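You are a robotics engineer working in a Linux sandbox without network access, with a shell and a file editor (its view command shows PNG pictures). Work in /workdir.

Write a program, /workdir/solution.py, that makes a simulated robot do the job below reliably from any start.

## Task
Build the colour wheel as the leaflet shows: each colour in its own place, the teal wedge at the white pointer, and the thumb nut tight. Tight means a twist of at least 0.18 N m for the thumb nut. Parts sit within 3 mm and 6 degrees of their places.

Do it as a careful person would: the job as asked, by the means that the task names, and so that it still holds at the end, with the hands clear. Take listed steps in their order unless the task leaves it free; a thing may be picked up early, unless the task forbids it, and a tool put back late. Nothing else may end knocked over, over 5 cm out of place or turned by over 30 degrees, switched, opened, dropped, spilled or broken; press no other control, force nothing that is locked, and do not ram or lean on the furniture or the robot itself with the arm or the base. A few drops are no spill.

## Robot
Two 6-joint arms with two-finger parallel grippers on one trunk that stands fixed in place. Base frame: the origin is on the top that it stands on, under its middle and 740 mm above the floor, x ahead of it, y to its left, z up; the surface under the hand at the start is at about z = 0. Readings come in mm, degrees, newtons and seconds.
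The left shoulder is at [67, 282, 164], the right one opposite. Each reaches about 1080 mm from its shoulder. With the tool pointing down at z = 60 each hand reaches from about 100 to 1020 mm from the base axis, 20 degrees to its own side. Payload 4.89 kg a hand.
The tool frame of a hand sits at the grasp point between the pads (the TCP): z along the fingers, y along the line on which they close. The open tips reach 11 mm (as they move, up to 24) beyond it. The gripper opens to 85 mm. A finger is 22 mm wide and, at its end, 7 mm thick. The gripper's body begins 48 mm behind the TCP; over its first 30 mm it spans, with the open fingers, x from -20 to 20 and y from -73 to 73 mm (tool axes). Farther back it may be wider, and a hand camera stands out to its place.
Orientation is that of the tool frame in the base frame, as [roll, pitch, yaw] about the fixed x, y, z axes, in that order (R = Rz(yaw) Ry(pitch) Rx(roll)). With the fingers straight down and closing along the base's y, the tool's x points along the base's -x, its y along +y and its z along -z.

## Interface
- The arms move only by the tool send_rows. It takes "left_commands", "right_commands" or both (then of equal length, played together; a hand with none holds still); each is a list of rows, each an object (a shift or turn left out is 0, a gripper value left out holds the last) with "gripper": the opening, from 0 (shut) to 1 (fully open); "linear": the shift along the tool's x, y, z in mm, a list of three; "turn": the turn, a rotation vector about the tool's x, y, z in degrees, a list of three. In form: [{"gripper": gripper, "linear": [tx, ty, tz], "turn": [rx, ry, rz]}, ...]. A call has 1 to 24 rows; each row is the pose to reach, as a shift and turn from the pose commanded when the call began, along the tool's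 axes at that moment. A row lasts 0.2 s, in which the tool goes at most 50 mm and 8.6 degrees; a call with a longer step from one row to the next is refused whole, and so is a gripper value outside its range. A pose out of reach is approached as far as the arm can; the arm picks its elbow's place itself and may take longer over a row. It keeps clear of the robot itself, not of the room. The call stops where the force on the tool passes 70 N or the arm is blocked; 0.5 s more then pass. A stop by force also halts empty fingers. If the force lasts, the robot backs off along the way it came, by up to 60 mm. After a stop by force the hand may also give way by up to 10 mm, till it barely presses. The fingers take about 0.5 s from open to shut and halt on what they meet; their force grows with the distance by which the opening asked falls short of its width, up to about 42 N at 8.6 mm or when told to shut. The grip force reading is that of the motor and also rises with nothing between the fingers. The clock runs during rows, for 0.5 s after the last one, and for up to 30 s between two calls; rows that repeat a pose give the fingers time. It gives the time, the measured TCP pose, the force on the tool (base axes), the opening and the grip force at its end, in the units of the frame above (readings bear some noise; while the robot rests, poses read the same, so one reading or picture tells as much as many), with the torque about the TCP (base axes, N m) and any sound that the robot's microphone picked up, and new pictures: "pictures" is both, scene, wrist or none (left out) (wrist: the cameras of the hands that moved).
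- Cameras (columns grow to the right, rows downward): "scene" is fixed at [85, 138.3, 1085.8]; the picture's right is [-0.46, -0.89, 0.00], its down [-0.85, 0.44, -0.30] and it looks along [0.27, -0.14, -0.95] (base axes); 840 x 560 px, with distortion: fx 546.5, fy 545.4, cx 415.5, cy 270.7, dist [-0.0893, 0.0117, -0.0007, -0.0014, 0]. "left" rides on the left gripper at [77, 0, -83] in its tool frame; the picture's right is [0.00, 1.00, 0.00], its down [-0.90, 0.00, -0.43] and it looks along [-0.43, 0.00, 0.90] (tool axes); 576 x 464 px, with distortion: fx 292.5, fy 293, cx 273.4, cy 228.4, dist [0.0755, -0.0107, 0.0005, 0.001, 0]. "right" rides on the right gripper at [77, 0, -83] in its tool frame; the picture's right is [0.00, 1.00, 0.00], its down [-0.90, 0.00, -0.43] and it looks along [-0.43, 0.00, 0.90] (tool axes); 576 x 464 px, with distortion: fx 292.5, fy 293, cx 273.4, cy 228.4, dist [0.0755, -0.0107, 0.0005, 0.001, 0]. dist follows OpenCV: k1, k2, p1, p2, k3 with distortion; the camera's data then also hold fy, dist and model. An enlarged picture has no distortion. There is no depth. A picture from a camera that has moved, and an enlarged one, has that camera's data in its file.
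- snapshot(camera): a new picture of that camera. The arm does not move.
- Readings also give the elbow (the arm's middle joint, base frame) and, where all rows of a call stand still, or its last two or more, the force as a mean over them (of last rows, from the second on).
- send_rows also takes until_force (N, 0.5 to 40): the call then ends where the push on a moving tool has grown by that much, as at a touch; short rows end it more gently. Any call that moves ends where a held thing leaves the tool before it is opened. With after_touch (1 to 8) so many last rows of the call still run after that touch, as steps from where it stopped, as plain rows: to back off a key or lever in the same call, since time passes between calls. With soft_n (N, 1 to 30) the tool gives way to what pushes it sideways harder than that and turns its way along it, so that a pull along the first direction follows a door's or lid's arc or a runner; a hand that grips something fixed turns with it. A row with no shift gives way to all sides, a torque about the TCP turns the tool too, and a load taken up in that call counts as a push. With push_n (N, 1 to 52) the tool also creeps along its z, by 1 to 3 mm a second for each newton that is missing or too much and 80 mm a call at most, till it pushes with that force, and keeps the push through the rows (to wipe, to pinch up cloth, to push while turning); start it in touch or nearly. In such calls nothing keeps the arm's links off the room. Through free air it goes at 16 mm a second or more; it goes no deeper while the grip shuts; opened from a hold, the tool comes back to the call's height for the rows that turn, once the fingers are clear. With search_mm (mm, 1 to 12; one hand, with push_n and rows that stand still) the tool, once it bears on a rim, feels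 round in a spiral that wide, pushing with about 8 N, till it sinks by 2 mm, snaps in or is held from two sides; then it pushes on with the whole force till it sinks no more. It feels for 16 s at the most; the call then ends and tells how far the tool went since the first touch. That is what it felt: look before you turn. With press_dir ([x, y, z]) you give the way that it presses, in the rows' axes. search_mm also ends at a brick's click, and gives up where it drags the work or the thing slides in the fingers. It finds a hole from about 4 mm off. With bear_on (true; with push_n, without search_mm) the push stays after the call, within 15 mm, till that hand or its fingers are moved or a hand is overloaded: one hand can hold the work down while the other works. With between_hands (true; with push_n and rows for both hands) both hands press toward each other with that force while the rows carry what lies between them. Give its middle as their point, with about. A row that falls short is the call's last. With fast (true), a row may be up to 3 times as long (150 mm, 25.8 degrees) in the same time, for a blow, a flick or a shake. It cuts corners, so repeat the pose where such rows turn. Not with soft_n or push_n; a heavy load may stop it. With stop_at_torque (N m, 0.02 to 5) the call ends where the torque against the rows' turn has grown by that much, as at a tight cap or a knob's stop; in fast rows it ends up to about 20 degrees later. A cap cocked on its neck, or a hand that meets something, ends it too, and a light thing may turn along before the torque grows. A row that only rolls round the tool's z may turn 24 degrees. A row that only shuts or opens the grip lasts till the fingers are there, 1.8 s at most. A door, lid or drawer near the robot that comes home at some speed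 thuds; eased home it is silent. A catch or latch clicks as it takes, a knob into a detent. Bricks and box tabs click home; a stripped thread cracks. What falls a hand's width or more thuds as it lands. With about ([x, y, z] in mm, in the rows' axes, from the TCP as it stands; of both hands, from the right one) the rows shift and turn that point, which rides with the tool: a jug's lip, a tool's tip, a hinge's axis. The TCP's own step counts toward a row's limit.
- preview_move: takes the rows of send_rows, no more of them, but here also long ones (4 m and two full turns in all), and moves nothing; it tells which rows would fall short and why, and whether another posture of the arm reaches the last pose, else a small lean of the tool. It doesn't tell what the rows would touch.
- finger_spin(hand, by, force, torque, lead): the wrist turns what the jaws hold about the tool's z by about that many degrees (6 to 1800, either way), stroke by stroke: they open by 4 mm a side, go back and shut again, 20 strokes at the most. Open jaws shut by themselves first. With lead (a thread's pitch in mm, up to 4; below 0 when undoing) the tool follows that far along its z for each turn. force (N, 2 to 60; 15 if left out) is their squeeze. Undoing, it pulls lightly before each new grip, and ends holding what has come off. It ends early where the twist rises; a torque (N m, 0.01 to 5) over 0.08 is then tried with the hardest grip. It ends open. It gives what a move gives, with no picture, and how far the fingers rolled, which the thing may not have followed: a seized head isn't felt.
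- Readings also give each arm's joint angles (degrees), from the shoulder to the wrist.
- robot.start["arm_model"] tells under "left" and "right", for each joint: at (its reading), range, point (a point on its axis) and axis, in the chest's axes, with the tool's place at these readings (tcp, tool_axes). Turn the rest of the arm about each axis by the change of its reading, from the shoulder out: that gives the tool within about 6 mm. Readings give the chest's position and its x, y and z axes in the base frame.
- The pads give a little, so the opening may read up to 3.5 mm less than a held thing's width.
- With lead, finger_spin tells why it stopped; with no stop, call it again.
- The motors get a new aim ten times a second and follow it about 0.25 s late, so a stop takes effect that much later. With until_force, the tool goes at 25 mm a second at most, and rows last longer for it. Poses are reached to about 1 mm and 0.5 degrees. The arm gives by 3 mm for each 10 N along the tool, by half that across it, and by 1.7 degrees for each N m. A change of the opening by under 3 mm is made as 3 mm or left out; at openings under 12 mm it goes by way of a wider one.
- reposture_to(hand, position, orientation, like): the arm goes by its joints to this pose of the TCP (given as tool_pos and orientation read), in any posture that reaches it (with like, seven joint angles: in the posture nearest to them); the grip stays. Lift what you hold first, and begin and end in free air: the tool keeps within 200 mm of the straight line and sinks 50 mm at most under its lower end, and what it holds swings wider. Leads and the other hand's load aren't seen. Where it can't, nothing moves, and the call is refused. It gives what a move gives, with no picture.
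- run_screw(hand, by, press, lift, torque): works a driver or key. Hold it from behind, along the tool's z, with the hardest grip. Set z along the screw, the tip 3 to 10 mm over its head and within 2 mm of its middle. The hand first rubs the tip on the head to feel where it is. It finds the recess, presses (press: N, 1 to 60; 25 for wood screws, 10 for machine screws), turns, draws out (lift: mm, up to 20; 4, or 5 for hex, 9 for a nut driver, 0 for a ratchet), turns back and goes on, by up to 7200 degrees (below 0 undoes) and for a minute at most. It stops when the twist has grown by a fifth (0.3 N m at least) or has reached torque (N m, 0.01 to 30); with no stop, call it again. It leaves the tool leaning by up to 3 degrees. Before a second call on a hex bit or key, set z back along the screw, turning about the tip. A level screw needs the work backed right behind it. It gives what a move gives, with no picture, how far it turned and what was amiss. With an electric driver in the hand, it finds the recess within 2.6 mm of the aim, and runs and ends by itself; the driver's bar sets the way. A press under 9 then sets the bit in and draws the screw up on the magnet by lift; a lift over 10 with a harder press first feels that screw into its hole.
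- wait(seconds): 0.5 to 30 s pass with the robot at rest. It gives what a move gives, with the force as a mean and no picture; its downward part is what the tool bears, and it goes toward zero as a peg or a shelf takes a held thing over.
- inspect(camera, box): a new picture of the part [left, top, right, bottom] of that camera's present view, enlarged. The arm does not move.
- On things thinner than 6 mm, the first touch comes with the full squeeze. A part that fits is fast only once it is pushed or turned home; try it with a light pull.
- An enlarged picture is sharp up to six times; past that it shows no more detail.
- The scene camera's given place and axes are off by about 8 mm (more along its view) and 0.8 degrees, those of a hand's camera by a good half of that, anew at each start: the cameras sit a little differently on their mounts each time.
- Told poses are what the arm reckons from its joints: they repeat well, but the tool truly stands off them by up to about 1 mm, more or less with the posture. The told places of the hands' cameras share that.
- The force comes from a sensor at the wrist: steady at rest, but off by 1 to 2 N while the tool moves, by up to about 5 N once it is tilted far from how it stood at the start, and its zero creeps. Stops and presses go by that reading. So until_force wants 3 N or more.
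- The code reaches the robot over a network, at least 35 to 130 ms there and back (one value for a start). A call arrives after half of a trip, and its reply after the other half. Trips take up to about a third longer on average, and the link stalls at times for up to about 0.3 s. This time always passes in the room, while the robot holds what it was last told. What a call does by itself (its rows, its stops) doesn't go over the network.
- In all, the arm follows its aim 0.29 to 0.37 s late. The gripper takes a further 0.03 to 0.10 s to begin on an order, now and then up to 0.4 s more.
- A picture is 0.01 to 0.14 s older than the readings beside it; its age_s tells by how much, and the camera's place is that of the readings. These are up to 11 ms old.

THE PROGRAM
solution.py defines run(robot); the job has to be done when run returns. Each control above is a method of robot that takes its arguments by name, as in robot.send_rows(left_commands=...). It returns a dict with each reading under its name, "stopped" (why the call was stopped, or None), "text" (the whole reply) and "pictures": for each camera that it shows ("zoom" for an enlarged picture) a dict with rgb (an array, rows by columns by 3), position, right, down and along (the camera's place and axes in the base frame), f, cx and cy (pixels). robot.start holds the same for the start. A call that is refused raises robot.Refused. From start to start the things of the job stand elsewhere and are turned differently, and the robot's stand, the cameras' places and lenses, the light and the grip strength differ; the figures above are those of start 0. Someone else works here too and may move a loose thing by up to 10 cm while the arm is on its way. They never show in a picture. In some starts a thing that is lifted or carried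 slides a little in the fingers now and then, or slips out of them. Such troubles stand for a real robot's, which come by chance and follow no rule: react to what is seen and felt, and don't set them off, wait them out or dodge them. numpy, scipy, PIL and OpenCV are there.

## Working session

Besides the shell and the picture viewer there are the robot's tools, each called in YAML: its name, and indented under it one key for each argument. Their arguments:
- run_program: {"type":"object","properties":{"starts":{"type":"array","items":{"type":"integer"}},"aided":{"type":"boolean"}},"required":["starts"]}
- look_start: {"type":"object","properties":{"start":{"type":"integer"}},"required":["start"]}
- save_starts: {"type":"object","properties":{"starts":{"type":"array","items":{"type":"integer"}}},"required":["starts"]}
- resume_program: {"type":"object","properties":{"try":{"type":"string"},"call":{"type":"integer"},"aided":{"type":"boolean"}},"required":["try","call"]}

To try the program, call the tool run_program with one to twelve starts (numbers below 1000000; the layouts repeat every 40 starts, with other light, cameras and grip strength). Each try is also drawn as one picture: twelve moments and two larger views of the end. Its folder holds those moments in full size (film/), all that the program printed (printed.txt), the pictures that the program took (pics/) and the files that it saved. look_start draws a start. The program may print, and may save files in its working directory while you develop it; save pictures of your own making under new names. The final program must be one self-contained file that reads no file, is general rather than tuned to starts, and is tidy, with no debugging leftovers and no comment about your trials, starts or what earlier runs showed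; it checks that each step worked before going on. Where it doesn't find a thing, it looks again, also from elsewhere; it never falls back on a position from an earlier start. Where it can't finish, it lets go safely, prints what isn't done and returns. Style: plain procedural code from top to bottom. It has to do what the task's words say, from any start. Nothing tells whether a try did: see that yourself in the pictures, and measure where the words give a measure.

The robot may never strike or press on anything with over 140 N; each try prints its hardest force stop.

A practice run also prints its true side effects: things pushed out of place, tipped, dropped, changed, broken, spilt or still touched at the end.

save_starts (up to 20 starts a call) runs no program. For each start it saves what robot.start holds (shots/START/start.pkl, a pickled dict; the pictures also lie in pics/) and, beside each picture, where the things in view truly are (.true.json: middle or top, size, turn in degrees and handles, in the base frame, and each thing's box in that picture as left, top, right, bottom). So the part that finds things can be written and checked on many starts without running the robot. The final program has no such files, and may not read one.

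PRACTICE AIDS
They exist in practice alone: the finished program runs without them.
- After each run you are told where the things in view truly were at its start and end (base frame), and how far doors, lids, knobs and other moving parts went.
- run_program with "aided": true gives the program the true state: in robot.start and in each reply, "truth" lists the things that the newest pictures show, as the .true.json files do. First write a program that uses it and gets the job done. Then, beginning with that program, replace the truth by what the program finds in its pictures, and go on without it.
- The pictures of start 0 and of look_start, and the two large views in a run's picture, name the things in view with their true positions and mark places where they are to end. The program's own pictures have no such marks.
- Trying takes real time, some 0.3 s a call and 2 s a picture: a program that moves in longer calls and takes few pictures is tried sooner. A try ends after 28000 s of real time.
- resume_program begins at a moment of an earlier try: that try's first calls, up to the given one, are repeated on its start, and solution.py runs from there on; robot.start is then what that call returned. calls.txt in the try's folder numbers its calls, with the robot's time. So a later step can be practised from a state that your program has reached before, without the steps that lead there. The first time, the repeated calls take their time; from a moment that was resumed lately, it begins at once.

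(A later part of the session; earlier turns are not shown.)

View /workdir/dev/a.png

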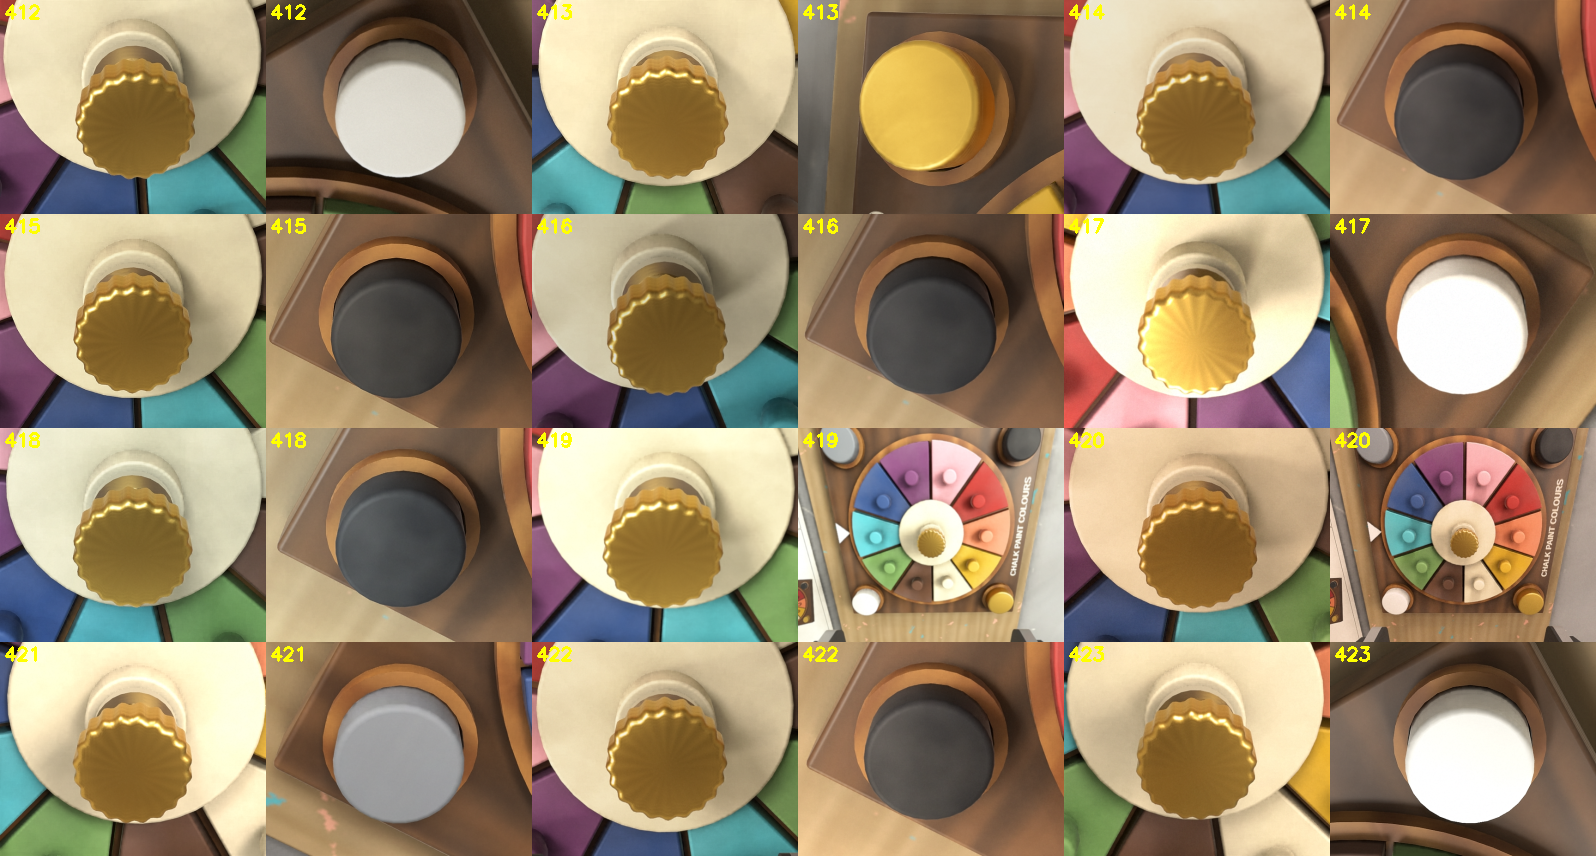

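run_program:
  starts: [424,425,426,427,428,429,430,431,432,433,434,435]

```text
start 424: the program ran to its end; ended at 1341 s after 857 calls; force stops 0; side effects: none; picture: runs/045_start424/film.png
truly, at the start (base frame, mm): teal wedge middle [187.0, -356.0, 23.0], turned -62.0 degrees; plum wedge middle [358.0, -294.0, 28.0], turned -110.0 degrees; pink wedge middle [362.0, 180.0, 28.0], turned 90.0 degrees; red wedge middle [236.0, -242.0, 28.0], turned -127.0 degrees; coral wedge middle [458.0, 180.0, 28.0], turned -90.0 degrees; mustard wedge middle [358.0, -201.0, 28.0], turned -65.0 degrees; brown wedge middle [462.0, -200.0, 28.0], turned 90.0 degrees; sage wedge middle [358.0, 275.0, 28.0], turned -80.0 degrees; white sample disc middle [298.0, 434.0, 17.0], turned 126.0 degrees; black sample disc middle [445.0, 370.0, 23.0], turned -90.0 degrees; gold sample disc middle [460.0, 275.0, 23.0], turned -90.0 degrees; hub plate middle [465.0, -310.0, 21.0], turned -90.0 degrees; steel washer middle [330.0, -395.0, 22.0], turned -90.0 degrees; thumb nut middle [215.0, -455.0, 14.0], turned 139.0 degrees; colour leaflet middle [631.0, -10.0, 133.0], turned -90.0 degrees; colour wheel base middle [355.0, -10.0, 48.0], turned -90.0 degrees
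truly, at the end (base frame, mm): teal wedge middle [416.0, -12.0, 51.0], turned -90.0 degrees; navy wedge middle [402.0, -47.0, 51.0], turned -126.0 degrees; plum wedge middle [372.0, -72.0, 51.0], turned -162.0 degrees; pink wedge middle [333.0, -72.0, 51.0], turned 162.0 degrees; red wedge middle [300.0, -48.0, 51.0], turned 126.0 degrees; coral wedge middle [288.0, -10.0, 51.0], turned 90.0 degrees; mustard wedge middle [301.0, 27.0, 51.0], turned 54.0 degrees; cream wedge middle [333.0, 50.0, 51.0], turned 18.0 degrees; brown wedge middle [371.0, 49.0, 51.0], turned -18.0 degrees; sage wedge middle [404.0, 26.0, 51.0], turned -54.0 degrees; white sample disc middle [449.0, 85.0, 47.0], turned 38.0 degrees; grey sample disc middle [448.0, -107.0, 47.0], turned -156.0 degrees; black sample disc middle [256.0, -107.0, 47.0], turned -156.0 degrees; gold sample disc middle [257.0, 85.0, 47.0], turned -131.0 degrees; hub plate middle [352.0, -12.0, 59.0], turned -51.0 degrees; steel washer middle [352.0, -11.0, 70.0], turned -29.0 degrees
truly, parts that move: door lever turns from 0 (shut) to 40 (open) degrees: -0 at the start, -0 to -0 on the way, -0 at the end
The wheel is built and the thumb nut is tight.

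start 425: the program ran to its end; ended at 1329 s after 847 calls; force stops 0; side effects: none; picture: runs/045_start425/film.png
truly, at the start (base frame, mm): teal wedge middle [173.0, -314.0, 16.0], turned 138.0 degrees; navy wedge middle [168.0, 232.0, 16.0], turned 123.0 degrees; plum wedge middle [358.0, -244.0, 28.0], turned -110.0 degrees; pink wedge middle [362.0, 230.0, 28.0], turned 90.0 degrees; red wedge middle [216.0, -146.0, 28.0], turned -130.0 degrees; coral wedge middle [450.0, 222.0, 28.0], turned 81.0 degrees; mustard wedge middle [358.0, -151.0, 28.0], turned -65.0 degrees; cream wedge middle [170.0, 338.0, 20.0], turned -37.0 degrees; brown wedge middle [462.0, -150.0, 28.0], turned 90.0 degrees; sage wedge middle [358.0, 325.0, 28.0], turned -80.0 degrees; white sample disc middle [355.0, 420.0, 23.0], turned -90.0 degrees; black sample disc middle [445.0, 420.0, 23.0], turned -90.0 degrees; gold sample disc middle [460.0, 325.0, 23.0], turned -90.0 degrees; hub plate middle [465.0, -260.0, 21.0], turned -90.0 degrees; steel washer middle [330.0, -345.0, 22.0], turned -90.0 degrees; thumb nut middle [267.0, -414.0, 14.0], turned 4.0 degrees
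truly, at the end (base frame, mm): teal wedge middle [418.0, 42.0, 51.0], turned -90.0 degrees; navy wedge middle [405.0, 3.0, 51.0], turned -125.0 degrees; plum wedge middle [374.0, -20.0, 51.0], turned -162.0 degrees; pink wedge middle [334.0, -20.0, 51.0], turned 162.0 degrees; red wedge middle [302.0, 3.0, 51.0], turned 126.0 degrees; coral wedge middle [289.0, 41.0, 51.0], turned 90.0 degrees; mustard wedge middle [302.0, 78.0, 51.0], turned 54.0 degrees; cream wedge middle [334.0, 101.0, 51.0], turned 18.0 degrees; brown wedge middle [373.0, 101.0, 51.0], turned -18.0 degrees; sage wedge middle [404.0, 78.0, 51.0], turned -54.0 degrees; white sample disc middle [449.0, 137.0, 47.0], turned -133.0 degrees; grey sample disc middle [450.0, -55.0, 47.0], turned 59.0 degrees; black sample disc middle [258.0, -56.0, 47.0], turned -161.0 degrees; gold sample disc middle [257.0, 137.0, 47.0], turned -124.0 degrees; hub plate middle [354.0, 41.0, 59.0], turned -62.0 degrees; thumb nut middle [353.0, 41.0, 85.0], turned -36.0 degrees
The wheel is built and the thumb nut is tight.

start 426: the program ran to its end; ended at 1269 s after 807 calls; force stops 0; side effects: none; picture: runs/045_start426/film.png
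truly, at the start (base frame, mm): teal wedge middle [226.0, -273.0, 28.0], turned 80.0 degrees; navy wedge middle [169.0, 238.0, 16.0], turned -80.0 degrees; plum wedge middle [358.0, -244.0, 28.0], turned -110.0 degrees; pink wedge middle [362.0, 230.0, 28.0], turned 90.0 degrees; red wedge middle [163.0, -158.0, 16.0], turned 127.0 degrees; coral wedge middle [458.0, 230.0, 28.0], turned -90.0 degrees; mustard wedge middle [358.0, -151.0, 28.0], turned -65.0 degrees; cream wedge middle [211.0, 336.0, 28.0], turned 48.0 degrees; brown wedge middle [462.0, -150.0, 28.0], turned 90.0 degrees; sage wedge middle [358.0, 325.0, 28.0], turned -80.0 degrees; white sample disc middle [355.0, 420.0, 23.0], turned -90.0 degrees; grey sample disc middle [259.0, 438.0, 23.0], turned -127.0 degrees; black sample disc middle [445.0, 420.0, 23.0], turned -90.0 degrees; gold sample disc middle [460.0, 325.0, 23.0], turned -90.0 degrees; hub plate middle [465.0, -260.0, 21.0], turned -90.0 degrees; steel washer middle [330.0, -345.0, 22.0], turned -90.0 degrees
truly, at the end (base frame, mm): teal wedge middle [417.0, 40.0, 51.0], turned -90.0 degrees; navy wedge middle [406.0, 3.0, 51.0], turned -126.0 degrees; plum wedge middle [373.0, -20.0, 51.0], turned -162.0 degrees; pink wedge middle [333.0, -20.0, 51.0], turned 162.0 degrees; red wedge middle [302.0, 3.0, 51.0], turned 126.0 degrees; coral wedge middle [290.0, 41.0, 51.0], turned 90.0 degrees; mustard wedge middle [302.0, 78.0, 51.0], turned 54.0 degrees; cream wedge middle [334.0, 101.0, 51.0], turned 18.0 degrees; brown wedge middle [373.0, 101.0, 51.0], turned -19.0 degrees; sage wedge middle [405.0, 78.0, 51.0], turned -54.0 degrees; white sample disc middle [449.0, 136.0, 47.0], turned -132.0 degrees; grey sample disc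 middle [450.0, -55.0, 47.0], turned 154.0 degrees; black sample disc middle [258.0, -55.0, 47.0], turned -162.0 degrees; gold sample disc middle [258.0, 137.0, 47.0], turned -121.0 degrees; hub plate middle [354.0, 41.0, 59.0], turned -45.0 degrees; thumb nut middle [354.0, 41.0, 85.0], turned 31.0 degrees
The wheel is built and the thumb nut is tight.

start 427: the program ran to its end; ended at 2121 s after 1442 calls; force stops 0; side effects: none; picture: runs/045_start427/film.png
truly, at the start (base frame, mm): teal wedge middle [264.0, -160.0, 28.0], turned -85.0 degrees; navy wedge middle [161.0, 301.0, 16.0], turned -147.0 degrees; plum wedge middle [358.0, -144.0, 28.0], turned -110.0 degrees; pink wedge middle [362.0, 330.0, 28.0], turned 90.0 degrees; red wedge middle [172.0, -98.0, 21.0], turned 96.0 degrees; coral wedge middle [458.0, 330.0, 28.0], turned -90.0 degrees; mustard wedge middle [358.0, -51.0, 28.0], turned -65.0 degrees; cream wedge middle [217.0, 446.0, 28.0], turned 1.0 degrees; brown wedge middle [462.0, -50.0, 28.0], turned 90.0 degrees; sage wedge middle [358.0, 425.0, 28.0], turned -80.0 degrees; white sample disc middle [355.0, 520.0, 23.0], turned -90.0 degrees; grey sample disc middle [198.0, 582.0, 17.0], turned -77.0 degrees; black sample disc middle [301.0, 531.0, 23.0], turned -163.0 degrees; gold sample disc middle [460.0, 425.0, 23.0], turned -90.0 degrees; hub plate middle [465.0, -160.0, 21.0], turned -90.0 degrees; steel washer middle [330.0, -245.0, 22.0], turned -90.0 degrees
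truly, at the end (base frame, mm): teal wedge middle [415.0, 140.0, 51.0], turned -90.0 degrees; navy wedge middle [403.0, 103.0, 51.0], turned -126.0 degrees; plum wedge middle [371.0, 79.0, 51.0], turned -162.0 degrees; pink wedge middle [332.0, 80.0, 51.0], turned 163.0 degrees; red wedge middle [300.0, 103.0, 51.0], turned 126.0 degrees; coral wedge middle [288.0, 141.0, 51.0], turned 90.0 degrees; mustard wedge middle [300.0, 178.0, 51.0], turned 54.0 degrees; cream wedge middle [332.0, 201.0, 51.0], turned 18.0 degrees; brown wedge middle [371.0, 200.0, 51.0], turned -18.0 degrees; sage wedge middle [403.0, 177.0, 51.0], turned -54.0 degrees; white sample disc middle [447.0, 237.0, 47.0], turned -149.0 degrees; grey sample disc middle [448.0, 45.0, 47.0], turned -71.0 degrees; black sample disc middle [256.0, 44.0, 47.0], turned 100.0 degrees; gold sample disc middle [255.0, 236.0, 47.0], turned -114.0 degrees; hub plate middle [351.0, 141.0, 59.0], turned -55.0 degrees; steel washer middle [351.0, 140.0, 70.0], turned -46.0 degrees
The wheel is built and the thumb nut is tight.

start 428: the program ran to its end; ended at 1327 s after 855 calls; force stops 0; side effects: none; picture: runs/045_start428/film.png
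truly, at the start (base frame, mm): teal wedge middle [246.0, -290.0, 28.0], turned 66.0 degrees; navy wedge middle [258.0, 229.0, 28.0], turned -65.0 degrees; plum wedge middle [358.0, -244.0, 28.0], turned -110.0 degrees; pink wedge middle [368.0, 225.0, 28.0], turned -111.0 degrees; red wedge middle [166.0, -182.0, 16.0], turned -15.0 degrees; coral wedge middle [458.0, 230.0, 28.0], turned -90.0 degrees; mustard wedge middle [358.0, -151.0, 28.0], turned -65.0 degrees; cream wedge middle [214.0, 365.0, 28.0], turned 70.0 degrees; brown wedge middle [462.0, -150.0, 28.0], turned 90.0 degrees; sage wedge middle [358.0, 325.0, 28.0], turned -80.0 degrees; white sample disc middle [318.0, 443.0, 23.0], turned 65.0 degrees; grey sample disc middle [210.0, 455.0, 23.0], turned 162.0 degrees; black sample disc middle [445.0, 420.0, 23.0], turned -90.0 degrees; gold sample disc middle [460.0, 325.0, 23.0], turned -90.0 degrees; hub plate middle [465.0, -260.0, 21.0], turned -90.0 degrees; steel washer middle [330.0, -345.0, 22.0], turned -90.0 degrees
truly, at the end (base frame, mm): teal wedge middle [417.0, 40.0, 51.0], turned -90.0 degrees; navy wedge middle [405.0, 3.0, 51.0], turned -126.0 degrees; plum wedge middle [373.0, -20.0, 51.0], turned -162.0 degrees; pink wedge middle [334.0, -20.0, 51.0], turned 162.0 degrees; red wedge middle [302.0, 4.0, 51.0], turned 126.0 degrees; coral wedge middle [290.0, 41.0, 51.0], turned 90.0 degrees; mustard wedge middle [303.0, 78.0, 51.0], turned 54.0 degrees; cream wedge middle [334.0, 101.0, 51.0], turned 18.0 degrees; brown wedge middle [373.0, 101.0, 51.0], turned -18.0 degrees; sage wedge middle [406.0, 77.0, 51.0], turned -54.0 degrees; white sample disc middle [449.0, 136.0, 47.0], turned 10.0 degrees; grey sample disc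 middle [450.0, -56.0, 47.0], turned -143.0 degrees; black sample disc middle [257.0, -55.0, 47.0], turned -164.0 degrees; gold sample disc middle [257.0, 137.0, 47.0], turned -131.0 degrees; hub plate middle [354.0, 41.0, 59.0], turned -50.0 degrees; thumb nut middle [354.0, 40.0, 85.0], turned 70.0 degrees
The wheel is built and the thumb nut is tight.

start 429: the program ran to its end; ended at 1281 s after 795 calls; force stops 0; side effects: none; picture: runs/045_start429/film.png
truly, at the start (base frame, mm): teal wedge middle [164.0, -280.0, 16.0], turned -69.0 degrees; navy wedge middle [175.0, 132.0, 16.0], turned 20.0 degrees; plum wedge middle [358.0, -294.0, 28.0], turned -110.0 degrees; pink wedge middle [362.0, 180.0, 28.0], turned 90.0 degrees; red wedge middle [258.0, -200.0, 28.0], turned -80.0 degrees; coral wedge middle [458.0, 180.0, 28.0], turned -90.0 degrees; mustard wedge middle [358.0, -201.0, 28.0], turned -65.0 degrees; cream wedge middle [258.0, 276.0, 28.0], turned -110.0 degrees; brown wedge middle [462.0, -200.0, 28.0], turned 90.0 degrees; sage wedge middle [358.0, 275.0, 28.0], turned -80.0 degrees; white sample disc middle [264.0, 433.0, 17.0], turned -134.0 degrees; grey sample disc middle [265.0, 370.0, 23.0], turned -90.0 degrees; black sample disc middle [194.0, 360.0, 18.0], turned 39.0 degrees; gold sample disc middle [460.0, 275.0, 23.0], turned -90.0 degrees; hub plate middle [465.0, -310.0, 21.0], turned -90.0 degrees; steel washer middle [330.0, -395.0, 22.0], turned -90.0 degrees
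truly, at the end (base frame, mm): teal wedge middle [418.0, -9.0, 51.0], turned -90.0 degrees; navy wedge middle [405.0, -46.0, 51.0], turned -126.0 degrees; plum wedge middle [373.0, -69.0, 51.0], turned -162.0 degrees; pink wedge middle [334.0, -70.0, 51.0], turned 162.0 degrees; red wedge middle [302.0, -46.0, 51.0], turned 126.0 degrees; coral wedge middle [290.0, -8.0, 51.0], turned 90.0 degrees; mustard wedge middle [302.0, 29.0, 51.0], turned 54.0 degrees; cream wedge middle [334.0, 51.0, 51.0], turned 18.0 degrees; brown wedge middle [373.0, 52.0, 51.0], turned -18.0 degrees; sage wedge middle [406.0, 29.0, 51.0], turned -54.0 degrees; white sample disc middle [450.0, 87.0, 47.0], turned 148.0 degrees; grey sample disc middle [450.0, -105.0, 47.0], turned -140.0 degrees; black sample disc middle [258.0, -105.0, 47.0], turned 120.0 degrees; gold sample disc middle [257.0, 87.0, 47.0], turned -126.0 degrees; hub plate middle [355.0, -9.0, 59.0], turned -50.0 degrees; steel washer middle [354.0, -9.0, 70.0], turned -39.0 degrees
The wheel is built and the thumb nut is tight.

start 430: the program ran to its end; ended at 1325 s after 839 calls; force stops 0; side effects: none; picture: runs/045_start430/film.png
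truly, at the start (base frame, mm): teal wedge middle [166.0, -236.0, 19.0], turned -55.0 degrees; navy wedge middle [222.0, 222.0, 28.0], turned -123.0 degrees; plum wedge middle [358.0, -244.0, 28.0], turned -110.0 degrees; pink wedge middle [362.0, 230.0, 28.0], turned 90.0 degrees; coral wedge middle [458.0, 230.0, 28.0], turned -90.0 degrees; mustard wedge middle [358.0, -151.0, 28.0], turned -65.0 degrees; cream wedge middle [213.0, 314.0, 28.0], turned -88.0 degrees; brown wedge middle [462.0, -150.0, 28.0], turned 90.0 degrees; sage wedge middle [358.0, 325.0, 28.0], turned -80.0 degrees; white sample disc middle [355.0, 420.0, 23.0], turned -90.0 degrees; grey sample disc middle [264.0, 467.0, 23.0], turned 1.0 degrees; black sample disc middle [445.0, 420.0, 23.0], turned -90.0 degrees; gold sample disc middle [460.0, 325.0, 23.0], turned -90.0 degrees; hub plate middle [465.0, -260.0, 21.0], turned -90.0 degrees; thumb nut middle [210.0, -416.0, 14.0], turned 43.0 degrees; light switch rocker middle [735.0, 400.0, 453.0], turned to 7.0 degrees (shut -7.0, open 7.0)
truly, at the end (base frame, mm): teal wedge middle [417.0, 41.0, 51.0], turned -90.0 degrees; navy wedge middle [403.0, 4.0, 51.0], turned -126.0 degrees; plum wedge middle [373.0, -19.0, 51.0], turned -162.0 degrees; pink wedge middle [334.0, -20.0, 51.0], turned 162.0 degrees; mustard wedge middle [301.0, 78.0, 51.0], turned 54.0 degrees; cream wedge middle [332.0, 102.0, 51.0], turned 18.0 degrees; brown wedge middle [372.0, 102.0, 51.0], turned -18.0 degrees; sage wedge middle [405.0, 78.0, 51.0], turned -54.0 degrees; white sample disc middle [449.0, 137.0, 47.0], turned -134.0 degrees; grey sample disc middle [449.0, -55.0, 47.0], turned -77.0 degrees; gold sample disc middle [256.0, 137.0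, 47.0], turned -134.0 degrees; hub plate middle [352.0, 41.0, 59.0], turned -51.0 degrees; steel washer middle [352.0, 41.0, 70.0], turned -40.0 degrees; thumb nut middle [353.0, 41.0, 85.0], turned 9.0 degrees; light switch rocker middle [735.0, 400.0, 453.0], turned to 7.0 degrees (shut -7.0, open 7.0); door lever middle [772.0, 761.0, 281.0], turned to -0.0 degrees (shut 0.0, open 40.0)
truly, parts that move: light switch rocker turns from -7 (shut) to 7 (open) degrees: 7 at the start, 7 to 7 on the way, 7 at the end; door lever turns from 0 (shut) to 40 (open) degrees: -0 at the start, -0 to -0 on the way, -0 at the end
The wheel is built and the thumb nut is tight.

start 431: the program ran to its end; ended at 1442 s after 943 calls; force stops 0; side effects: none; picture: runs/045_start431/film.png
truly, at the start (base frame, mm): teal wedge middle [216.0, -279.0, 28.0], turned -101.0 degrees; navy wedge middle [199.0, 226.0, 26.0], turned 139.0 degrees; plum wedge middle [358.0, -244.0, 28.0], turned -110.0 degrees; pink wedge middle [362.0, 230.0, 28.0], turned 90.0 degrees; red wedge middle [192.0, -160.0, 25.0], turned 66.0 degrees; coral wedge middle [458.0, 230.0, 28.0], turned -90.0 degrees; mustard wedge middle [358.0, -151.0, 28.0], turned -65.0 degrees; cream wedge middle [224.0, 327.0, 28.0], turned 124.0 degrees; brown wedge middle [462.0, -150.0, 28.0], turned 90.0 degrees; sage wedge middle [358.0, 325.0, 28.0], turned -80.0 degrees; white sample disc middle [325.0, 418.0, 23.0], turned 92.0 degrees; grey sample disc middle [279.0, 484.0, 17.0], turned 77.0 degrees; black sample disc middle [445.0, 420.0, 23.0], turned -90.0 degrees; gold sample disc middle [191.0, 450.0, 17.0], turned 41.0 degrees; hub plate middle [465.0, -260.0, 21.0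], turned -90.0 degrees; steel washer middle [330.0, -345.0, 22.0], turned -90.0 degrees
truly, at the end (base frame, mm): teal wedge middle [417.0, 41.0, 51.0], turned -90.0 degrees; navy wedge middle [404.0, 5.0, 51.0], turned -126.0 degrees; plum wedge middle [372.0, -19.0, 51.0], turned -162.0 degrees; pink wedge middle [334.0, -18.0, 51.0], turned 162.0 degrees; red wedge middle [301.0, 5.0, 51.0], turned 126.0 degrees; coral wedge middle [289.0, 42.0, 51.0], turned 90.0 degrees; mustard wedge middle [302.0, 80.0, 51.0], turned 54.0 degrees; cream wedge middle [334.0, 103.0, 51.0], turned 18.0 degrees; brown wedge middle [373.0, 102.0, 51.0], turned -18.0 degrees; sage wedge middle [405.0, 79.0, 51.0], turned -54.0 degrees; white sample disc middle [449.0, 138.0, 47.0], turned 51.0 degrees; grey sample disc middle [449.0, -54.0, 47.0], turned 14.0 degrees; black sample disc middle [258.0, -54.0, 47.0], turned -163.0 degrees; gold sample disc middle [257.0, 137.0, 47.0], turned -129.0 degrees; hub plate middle [354.0, 42.0, 59.0], turned -60.0 degrees; thumb nut middle [353.0, 42.0, 85.0], turned -27.0 degrees
The wheel is built and the thumb nut is tight.

start 432: the program ran to its end; ended at 1339 s after 864 calls; force stops 0; side effects: none; picture: runs/045_start432/film.png
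truly, at the start (base frame, mm): teal wedge middle [176.0, -277.0, 20.0], turned -35.0 degrees; navy wedge middle [258.0, 229.0, 28.0], turned -65.0 degrees; plum wedge middle [358.0, -244.0, 28.0], turned -110.0 degrees; pink wedge middle [362.0, 230.0, 28.0], turned 90.0 degrees; red wedge middle [229.0, -163.0, 28.0], turned -12.0 degrees; coral wedge middle [458.0, 230.0, 28.0], turned -90.0 degrees; mustard wedge middle [358.0, -151.0, 28.0], turned -65.0 degrees; cream wedge middle [164.0, 322.0, 16.0], turned -175.0 degrees; brown wedge middle [462.0, -150.0, 28.0], turned 90.0 degrees; sage wedge middle [358.0, 325.0, 28.0], turned -80.0 degrees; black sample disc middle [445.0, 420.0, 23.0], turned -90.0 degrees; gold sample disc middle [460.0, 325.0, 23.0], turned -90.0 degrees; hub plate middle [465.0, -260.0, 21.0], turned -90.0 degrees; steel washer middle [330.0, -345.0, 22.0], turned -90.0 degrees; thumb nut middle [166.0, -373.0, 14.0], turned 92.0 degrees; light switch rocker middle [735.0, 400.0, 453.0], turned to 7.0 degrees (shut -7.0, open 7.0)
truly, at the end (base frame, mm): teal wedge middle [418.0, 39.0, 51.0], turned -90.0 degrees; navy wedge middle [405.0, 1.0, 51.0], turned -126.0 degrees; plum wedge middle [374.0, -21.0, 51.0], turned -162.0 degrees; pink wedge middle [334.0, -22.0, 51.0], turned 162.0 degrees; red wedge middle [303.0, 2.0, 51.0], turned 126.0 degrees; coral wedge middle [290.0, 39.0, 51.0], turned 91.0 degrees; mustard wedge middle [303.0, 76.0, 51.0], turned 55.0 degrees; cream wedge middle [335.0, 100.0, 51.0], turned 18.0 degrees; brown wedge middle [374.0, 100.0, 51.0], turned -18.0 degrees; sage wedge middle [405.0, 76.0, 51.0], turned -53.0 degrees; white sample disc middle [450.0, 136.0, 47.0], turned 140.0 degrees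; grey sample disc middle [450.0, -56.0, 47.0], turned 77.0 degrees; black sample disc middle [259.0, -57.0, 47.0], turned -172.0 degrees; gold sample disc middle [258.0, 134.0, 47.0], turned -127.0 degrees; hub plate middle [354.0, 39.0, 59.0], turned -54.0 degrees; steel washer middle [354.0, 38.0, 70.0], turned -36.0 degrees
truly, parts that move: light switch rocker turns from -7 (shut) to 7 (open) degrees: 7 at the start, 7 to 7 on the way, 7 at the end
The wheel is built and the thumb nut is tight.

start 433: the program ran to its end; ended at 1406 s after 899 calls; force stops 0; side effects: none; picture: runs/045_start433/film.png
truly, at the start (base frame, mm): teal wedge middle [230.0, -289.0, 28.0], turned -180.0 degrees; navy wedge middle [213.0, 225.0, 28.0], turned 43.0 degrees; plum wedge middle [358.0, -244.0, 28.0], turned -110.0 degrees; pink wedge middle [362.0, 230.0, 28.0], turned 90.0 degrees; red wedge middle [258.0, -150.0, 28.0], turned -80.0 degrees; coral wedge middle [457.0, 230.0, 28.0], turned -90.0 degrees; mustard wedge middle [358.0, -151.0, 28.0], turned -65.0 degrees; cream wedge middle [198.0, 347.0, 26.0], turned 9.0 degrees; brown wedge middle [463.0, -150.0, 28.0], turned 90.0 degrees; sage wedge middle [357.0, 325.0, 28.0], turned -80.0 degrees; white sample disc middle [310.0, 481.0, 18.0], turned -174.0 degrees; grey sample disc middle [226.0, 424.0, 23.0], turned 51.0 degrees; black sample disc middle [445.0, 420.0, 23.0], turned -90.0 degrees; gold sample disc middle [460.0, 325.0, 23.0], turned -90.0 degrees; hub plate middle [465.0, -260.0, 21.0], turned -90.0 degrees; steel washer middle [330.0, -345.0, 22.0], turned -90.0 degrees
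truly, at the end (base frame, mm): teal wedge middle [418.0, 41.0, 51.0], turned -90.0 degrees; navy wedge middle [405.0, 3.0, 51.0], turned -126.0 degrees; plum wedge middle [373.0, -20.0, 51.0], turned -162.0 degrees; pink wedge middle [334.0, -19.0, 51.0], turned 162.0 degrees; red wedge middle [302.0, 4.0, 51.0], turned 125.0 degrees; coral wedge middle [289.0, 42.0, 51.0], turned 90.0 degrees; mustard wedge middle [302.0, 80.0, 51.0], turned 54.0 degrees; cream wedge middle [334.0, 102.0, 51.0], turned 18.0 degrees; brown wedge middle [373.0, 102.0, 51.0], turned -18.0 degrees; sage wedge middle [405.0, 79.0, 51.0], turned -54.0 degrees; white sample disc middle [449.0, 137.0, 47.0], turned 99.0 degrees; grey sample disc middle [449.0, -55.0, 47.0], turned -7.0 degrees; black sample disc middle [257.0, -55.0, 47.0], turned -162.0 degrees; gold sample disc middle [257.0, 137.0, 47.0], turned -125.0 degrees; hub plate middle [353.0, 42.0, 59.0], turned -58.0 degrees; thumb nut middle [353.0, 41.0, 85.0], turned -177.0 degrees
The wheel is built and the thumb nut is tight.

start 434: the program ran to its end; ended at 2197 s after 1553 calls; force stops 0; side effects: none; picture: runs/045_start434/film.png
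truly, at the start (base frame, mm): teal wedge middle [206.0, -256.0, 28.0], turned 164.0 degrees; navy wedge middle [208.0, 179.0, 28.0], turned -65.0 degrees; plum wedge middle [308.0, -294.0, 28.0], turned -110.0 degrees; pink wedge middle [312.0, 180.0, 28.0], turned 90.0 degrees; red wedge middle [117.0, -205.0, 16.0], turned 14.0 degrees; coral wedge middle [408.0, 180.0, 28.0], turned -90.0 degrees; mustard wedge middle [308.0, -201.0, 28.0], turned -65.0 degrees; cream wedge middle [110.0, 288.0, 16.0], turned -134.0 degrees; brown wedge middle [412.0, -200.0, 28.0], turned 90.0 degrees; sage wedge middle [308.0, 275.0, 28.0], turned -80.0 degrees; white sample disc middle [305.0, 370.0, 23.0], turned -90.0 degrees; grey sample disc middle [238.0, 417.0, 23.0], turned 6.0 degrees; black sample disc middle [395.0, 370.0, 23.0], turned -90.0 degrees; gold sample disc middle [249.0, 358.0, 23.0], turned 79.0 degrees; hub plate middle [415.0, -310.0, 21.0], turned -90.0 degrees; steel washer middle [280.0, -395.0, 22.0], turned -90.0 degrees
truly, at the end (base frame, mm): teal wedge middle [369.0, -11.0, 52.0], turned -90.0 degrees; navy wedge middle [357.0, -48.0, 52.0], turned -126.0 degrees; plum wedge middle [324.0, -71.0, 52.0], turned -162.0 degrees; pink wedge middle [285.0, -70.0, 52.0], turned 162.0 degrees; red wedge middle [254.0, -48.0, 52.0], turned 126.0 degrees; coral wedge middle [242.0, -10.0, 52.0], turned 90.0 degrees; mustard wedge middle [254.0, 27.0, 52.0], turned 54.0 degrees; cream wedge middle [285.0, 50.0, 52.0], turned 18.0 degrees; brown wedge middle [325.0, 51.0, 52.0], turned -18.0 degrees; sage wedge middle [356.0, 28.0, 52.0], turned -54.0 degrees; white sample disc middle [401.0, 86.0, 47.0], turned -132.0 degrees; grey sample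 disc middle [401.0, -106.0, 47.0], turned -73.0 degrees; black sample disc middle [209.0, -107.0, 47.0], turned -171.0 degrees; gold sample disc middle [208.0, 85.0, 47.0], turned 7.0 degrees; hub plate middle [306.0, -10.0, 59.0], turned -46.0 degrees; steel washer middle [306.0, -10.0, 70.0], turned -12.0 degrees
Not done: thumb nut

start 435: the program ran to its end; ended at 1228 s after 831 calls; force stops 0; side effects: none; picture: runs/045_start435/film.png
truly, at the start (base frame, mm): teal wedge middle [258.0, -45.0, 28.0], turned -90.0 degrees; plum wedge middle [358.0, -44.0, 28.0], turned -110.0 degrees; pink wedge middle [362.0, 430.0, 28.0], turned 90.0 degrees; red wedge middle [170.0, -17.0, 16.0], turned 170.0 degrees; coral wedge middle [458.0, 430.0, 28.0], turned -90.0 degrees; mustard wedge middle [358.0, 49.0, 28.0], turned -65.0 degrees; brown wedge middle [462.0, 50.0, 28.0], turned 90.0 degrees; sage wedge middle [358.0, 525.0, 28.0], turned -80.0 degrees; white sample disc middle [275.0, 616.0, 23.0], turned -70.0 degrees; grey sample disc middle [191.0, 658.0, 17.0], turned 36.0 degrees; black sample disc middle [445.0, 620.0, 23.0], turned -90.0 degrees; gold sample disc middle [460.0, 525.0, 23.0], turned -90.0 degrees; hub plate middle [465.0, -60.0, 21.0], turned -90.0 degrees; steel washer middle [330.0, -145.0, 22.0], turned -90.0 degrees; thumb nut middle [283.0, -176.0, 26.0], turned 139.0 degrees; colour wheel base middle [355.0, 240.0, 48.0], turned -90.0 degrees
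truly, at the end (base frame, mm): teal wedge middle [416.0, 241.0, 51.0], turned -90.0 degrees; navy wedge middle [404.0, 203.0, 51.0], turned -126.0 degrees; plum wedge middle [372.0, 180.0, 51.0], turned -162.0 degrees; pink wedge middle [333.0, 180.0, 51.0], turned 162.0 degrees; red wedge middle [301.0, 204.0, 51.0], turned 126.0 degrees; coral wedge middle [288.0, 242.0, 51.0], turned 90.0 degrees; mustard wedge middle [301.0, 278.0, 51.0], turned 54.0 degrees; cream wedge middle [333.0, 300.0, 51.0], turned 18.0 degrees; brown wedge middle [372.0, 302.0, 51.0], turned -18.0 degrees; sage wedge middle [404.0, 279.0, 51.0], turned -54.0 degrees; white sample disc middle [448.0, 337.0, 47.0], turned -125.0 degrees; grey sample disc middle [449.0, 145.0, 47.0], turned -100.0 degrees; black sample disc middle [257.0, 145.0, 47.0], turned -164.0 degrees; gold sample disc middle [255.0, 337.0, 47.0], turned -83.0 degrees; hub plate middle [352.0, 240.0, 59.0], turned -57.0 degrees; steel washer middle [352.0, 241.0, 70.0], turned -54.0 degrees
The wheel is built and the thumb nut is tight.
```

```bash
cd /workdir; ls runs | tail -30; ls runs/045_start434 | head; cat runs/045_start434/printed.txt; cat dev/ps.py; cat dev/ends.py
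```

```text
039_start410
039_start411
040_start409
041_start409
042_start409
043_start409
044_start412
044_start413
044_start414
044_start415
044_start416
044_start417
044_start418
044_start419
044_start420
044_start421
044_start422
044_start423
045_start424
045_start425
045_start426
045_start427
045_start428
045_start429
045_start430
045_start431
045_start432
045_start433
045_start434
045_start435
calls.txt
film
film.png
pics
printed.txt
solution.py
Not done: thumb nut
import sys,cv2,numpy as np
run,cols,w=sys.argv[1],int(sys.argv[2]),int(sys.argv[3]); ims=[]
for n in sys.argv[4].split(','):
    im=cv2.imread(f'/workdir/runs/{run}/pics/{int(n):03d}_zoom.png'); im=cv2.resize(im,(w,w*464//576),interpolation=cv2.INTER_AREA)
    cv2.putText(im,n,(4,18),0,0.6,(0,255,255),2); ims.append(im)
while len(ims)%cols: ims.append(ims[0]*0)
cv2.imwrite('/workdir/dev/a.png',np.vstack([np.hstack(ims[i:i+cols]) for i in range(0,len(ims),cols)]))
import sys,glob,cv2,numpy as np,re
ims=[]
for r in sorted(glob.glob(f'/workdir/runs/{sys.argv[1]}_start*')):
    fs=sorted(glob.glob(r+'/pics/*_zoom.png'),key=lambda f:int(re.findall(r'(\d+)_zoom',f)[0]))
    calls=[l.split() for l in open(r+'/calls.txt')]
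    last=max(k for k,c in enumerate(calls) if c[3]=='finger_spin'); after=sum(c[3]=='inspect' for c in calls[last:])
    for f in fs[-after+1],fs[-1]:
        im=cv2.resize(cv2.imread(f),(266,214),interpolation=cv2.INTER_AREA); cv2.putText(im,r[-3:],(4,18),0,0.6,(0,255,255),2); ims.append(im)
    print(r[-3:],'spins',sum(c[3]=='finger_spin' for c in calls),'pics',len(fs),'after',after,end=' | ')
while len(ims)%6: ims.append(ims[0]*0)
cv2.imwrite('/workdir/dev/a.png',np.vstack([np.hstack(ims[i:i+6]) for i in range(0,len(ims),6)]))
```

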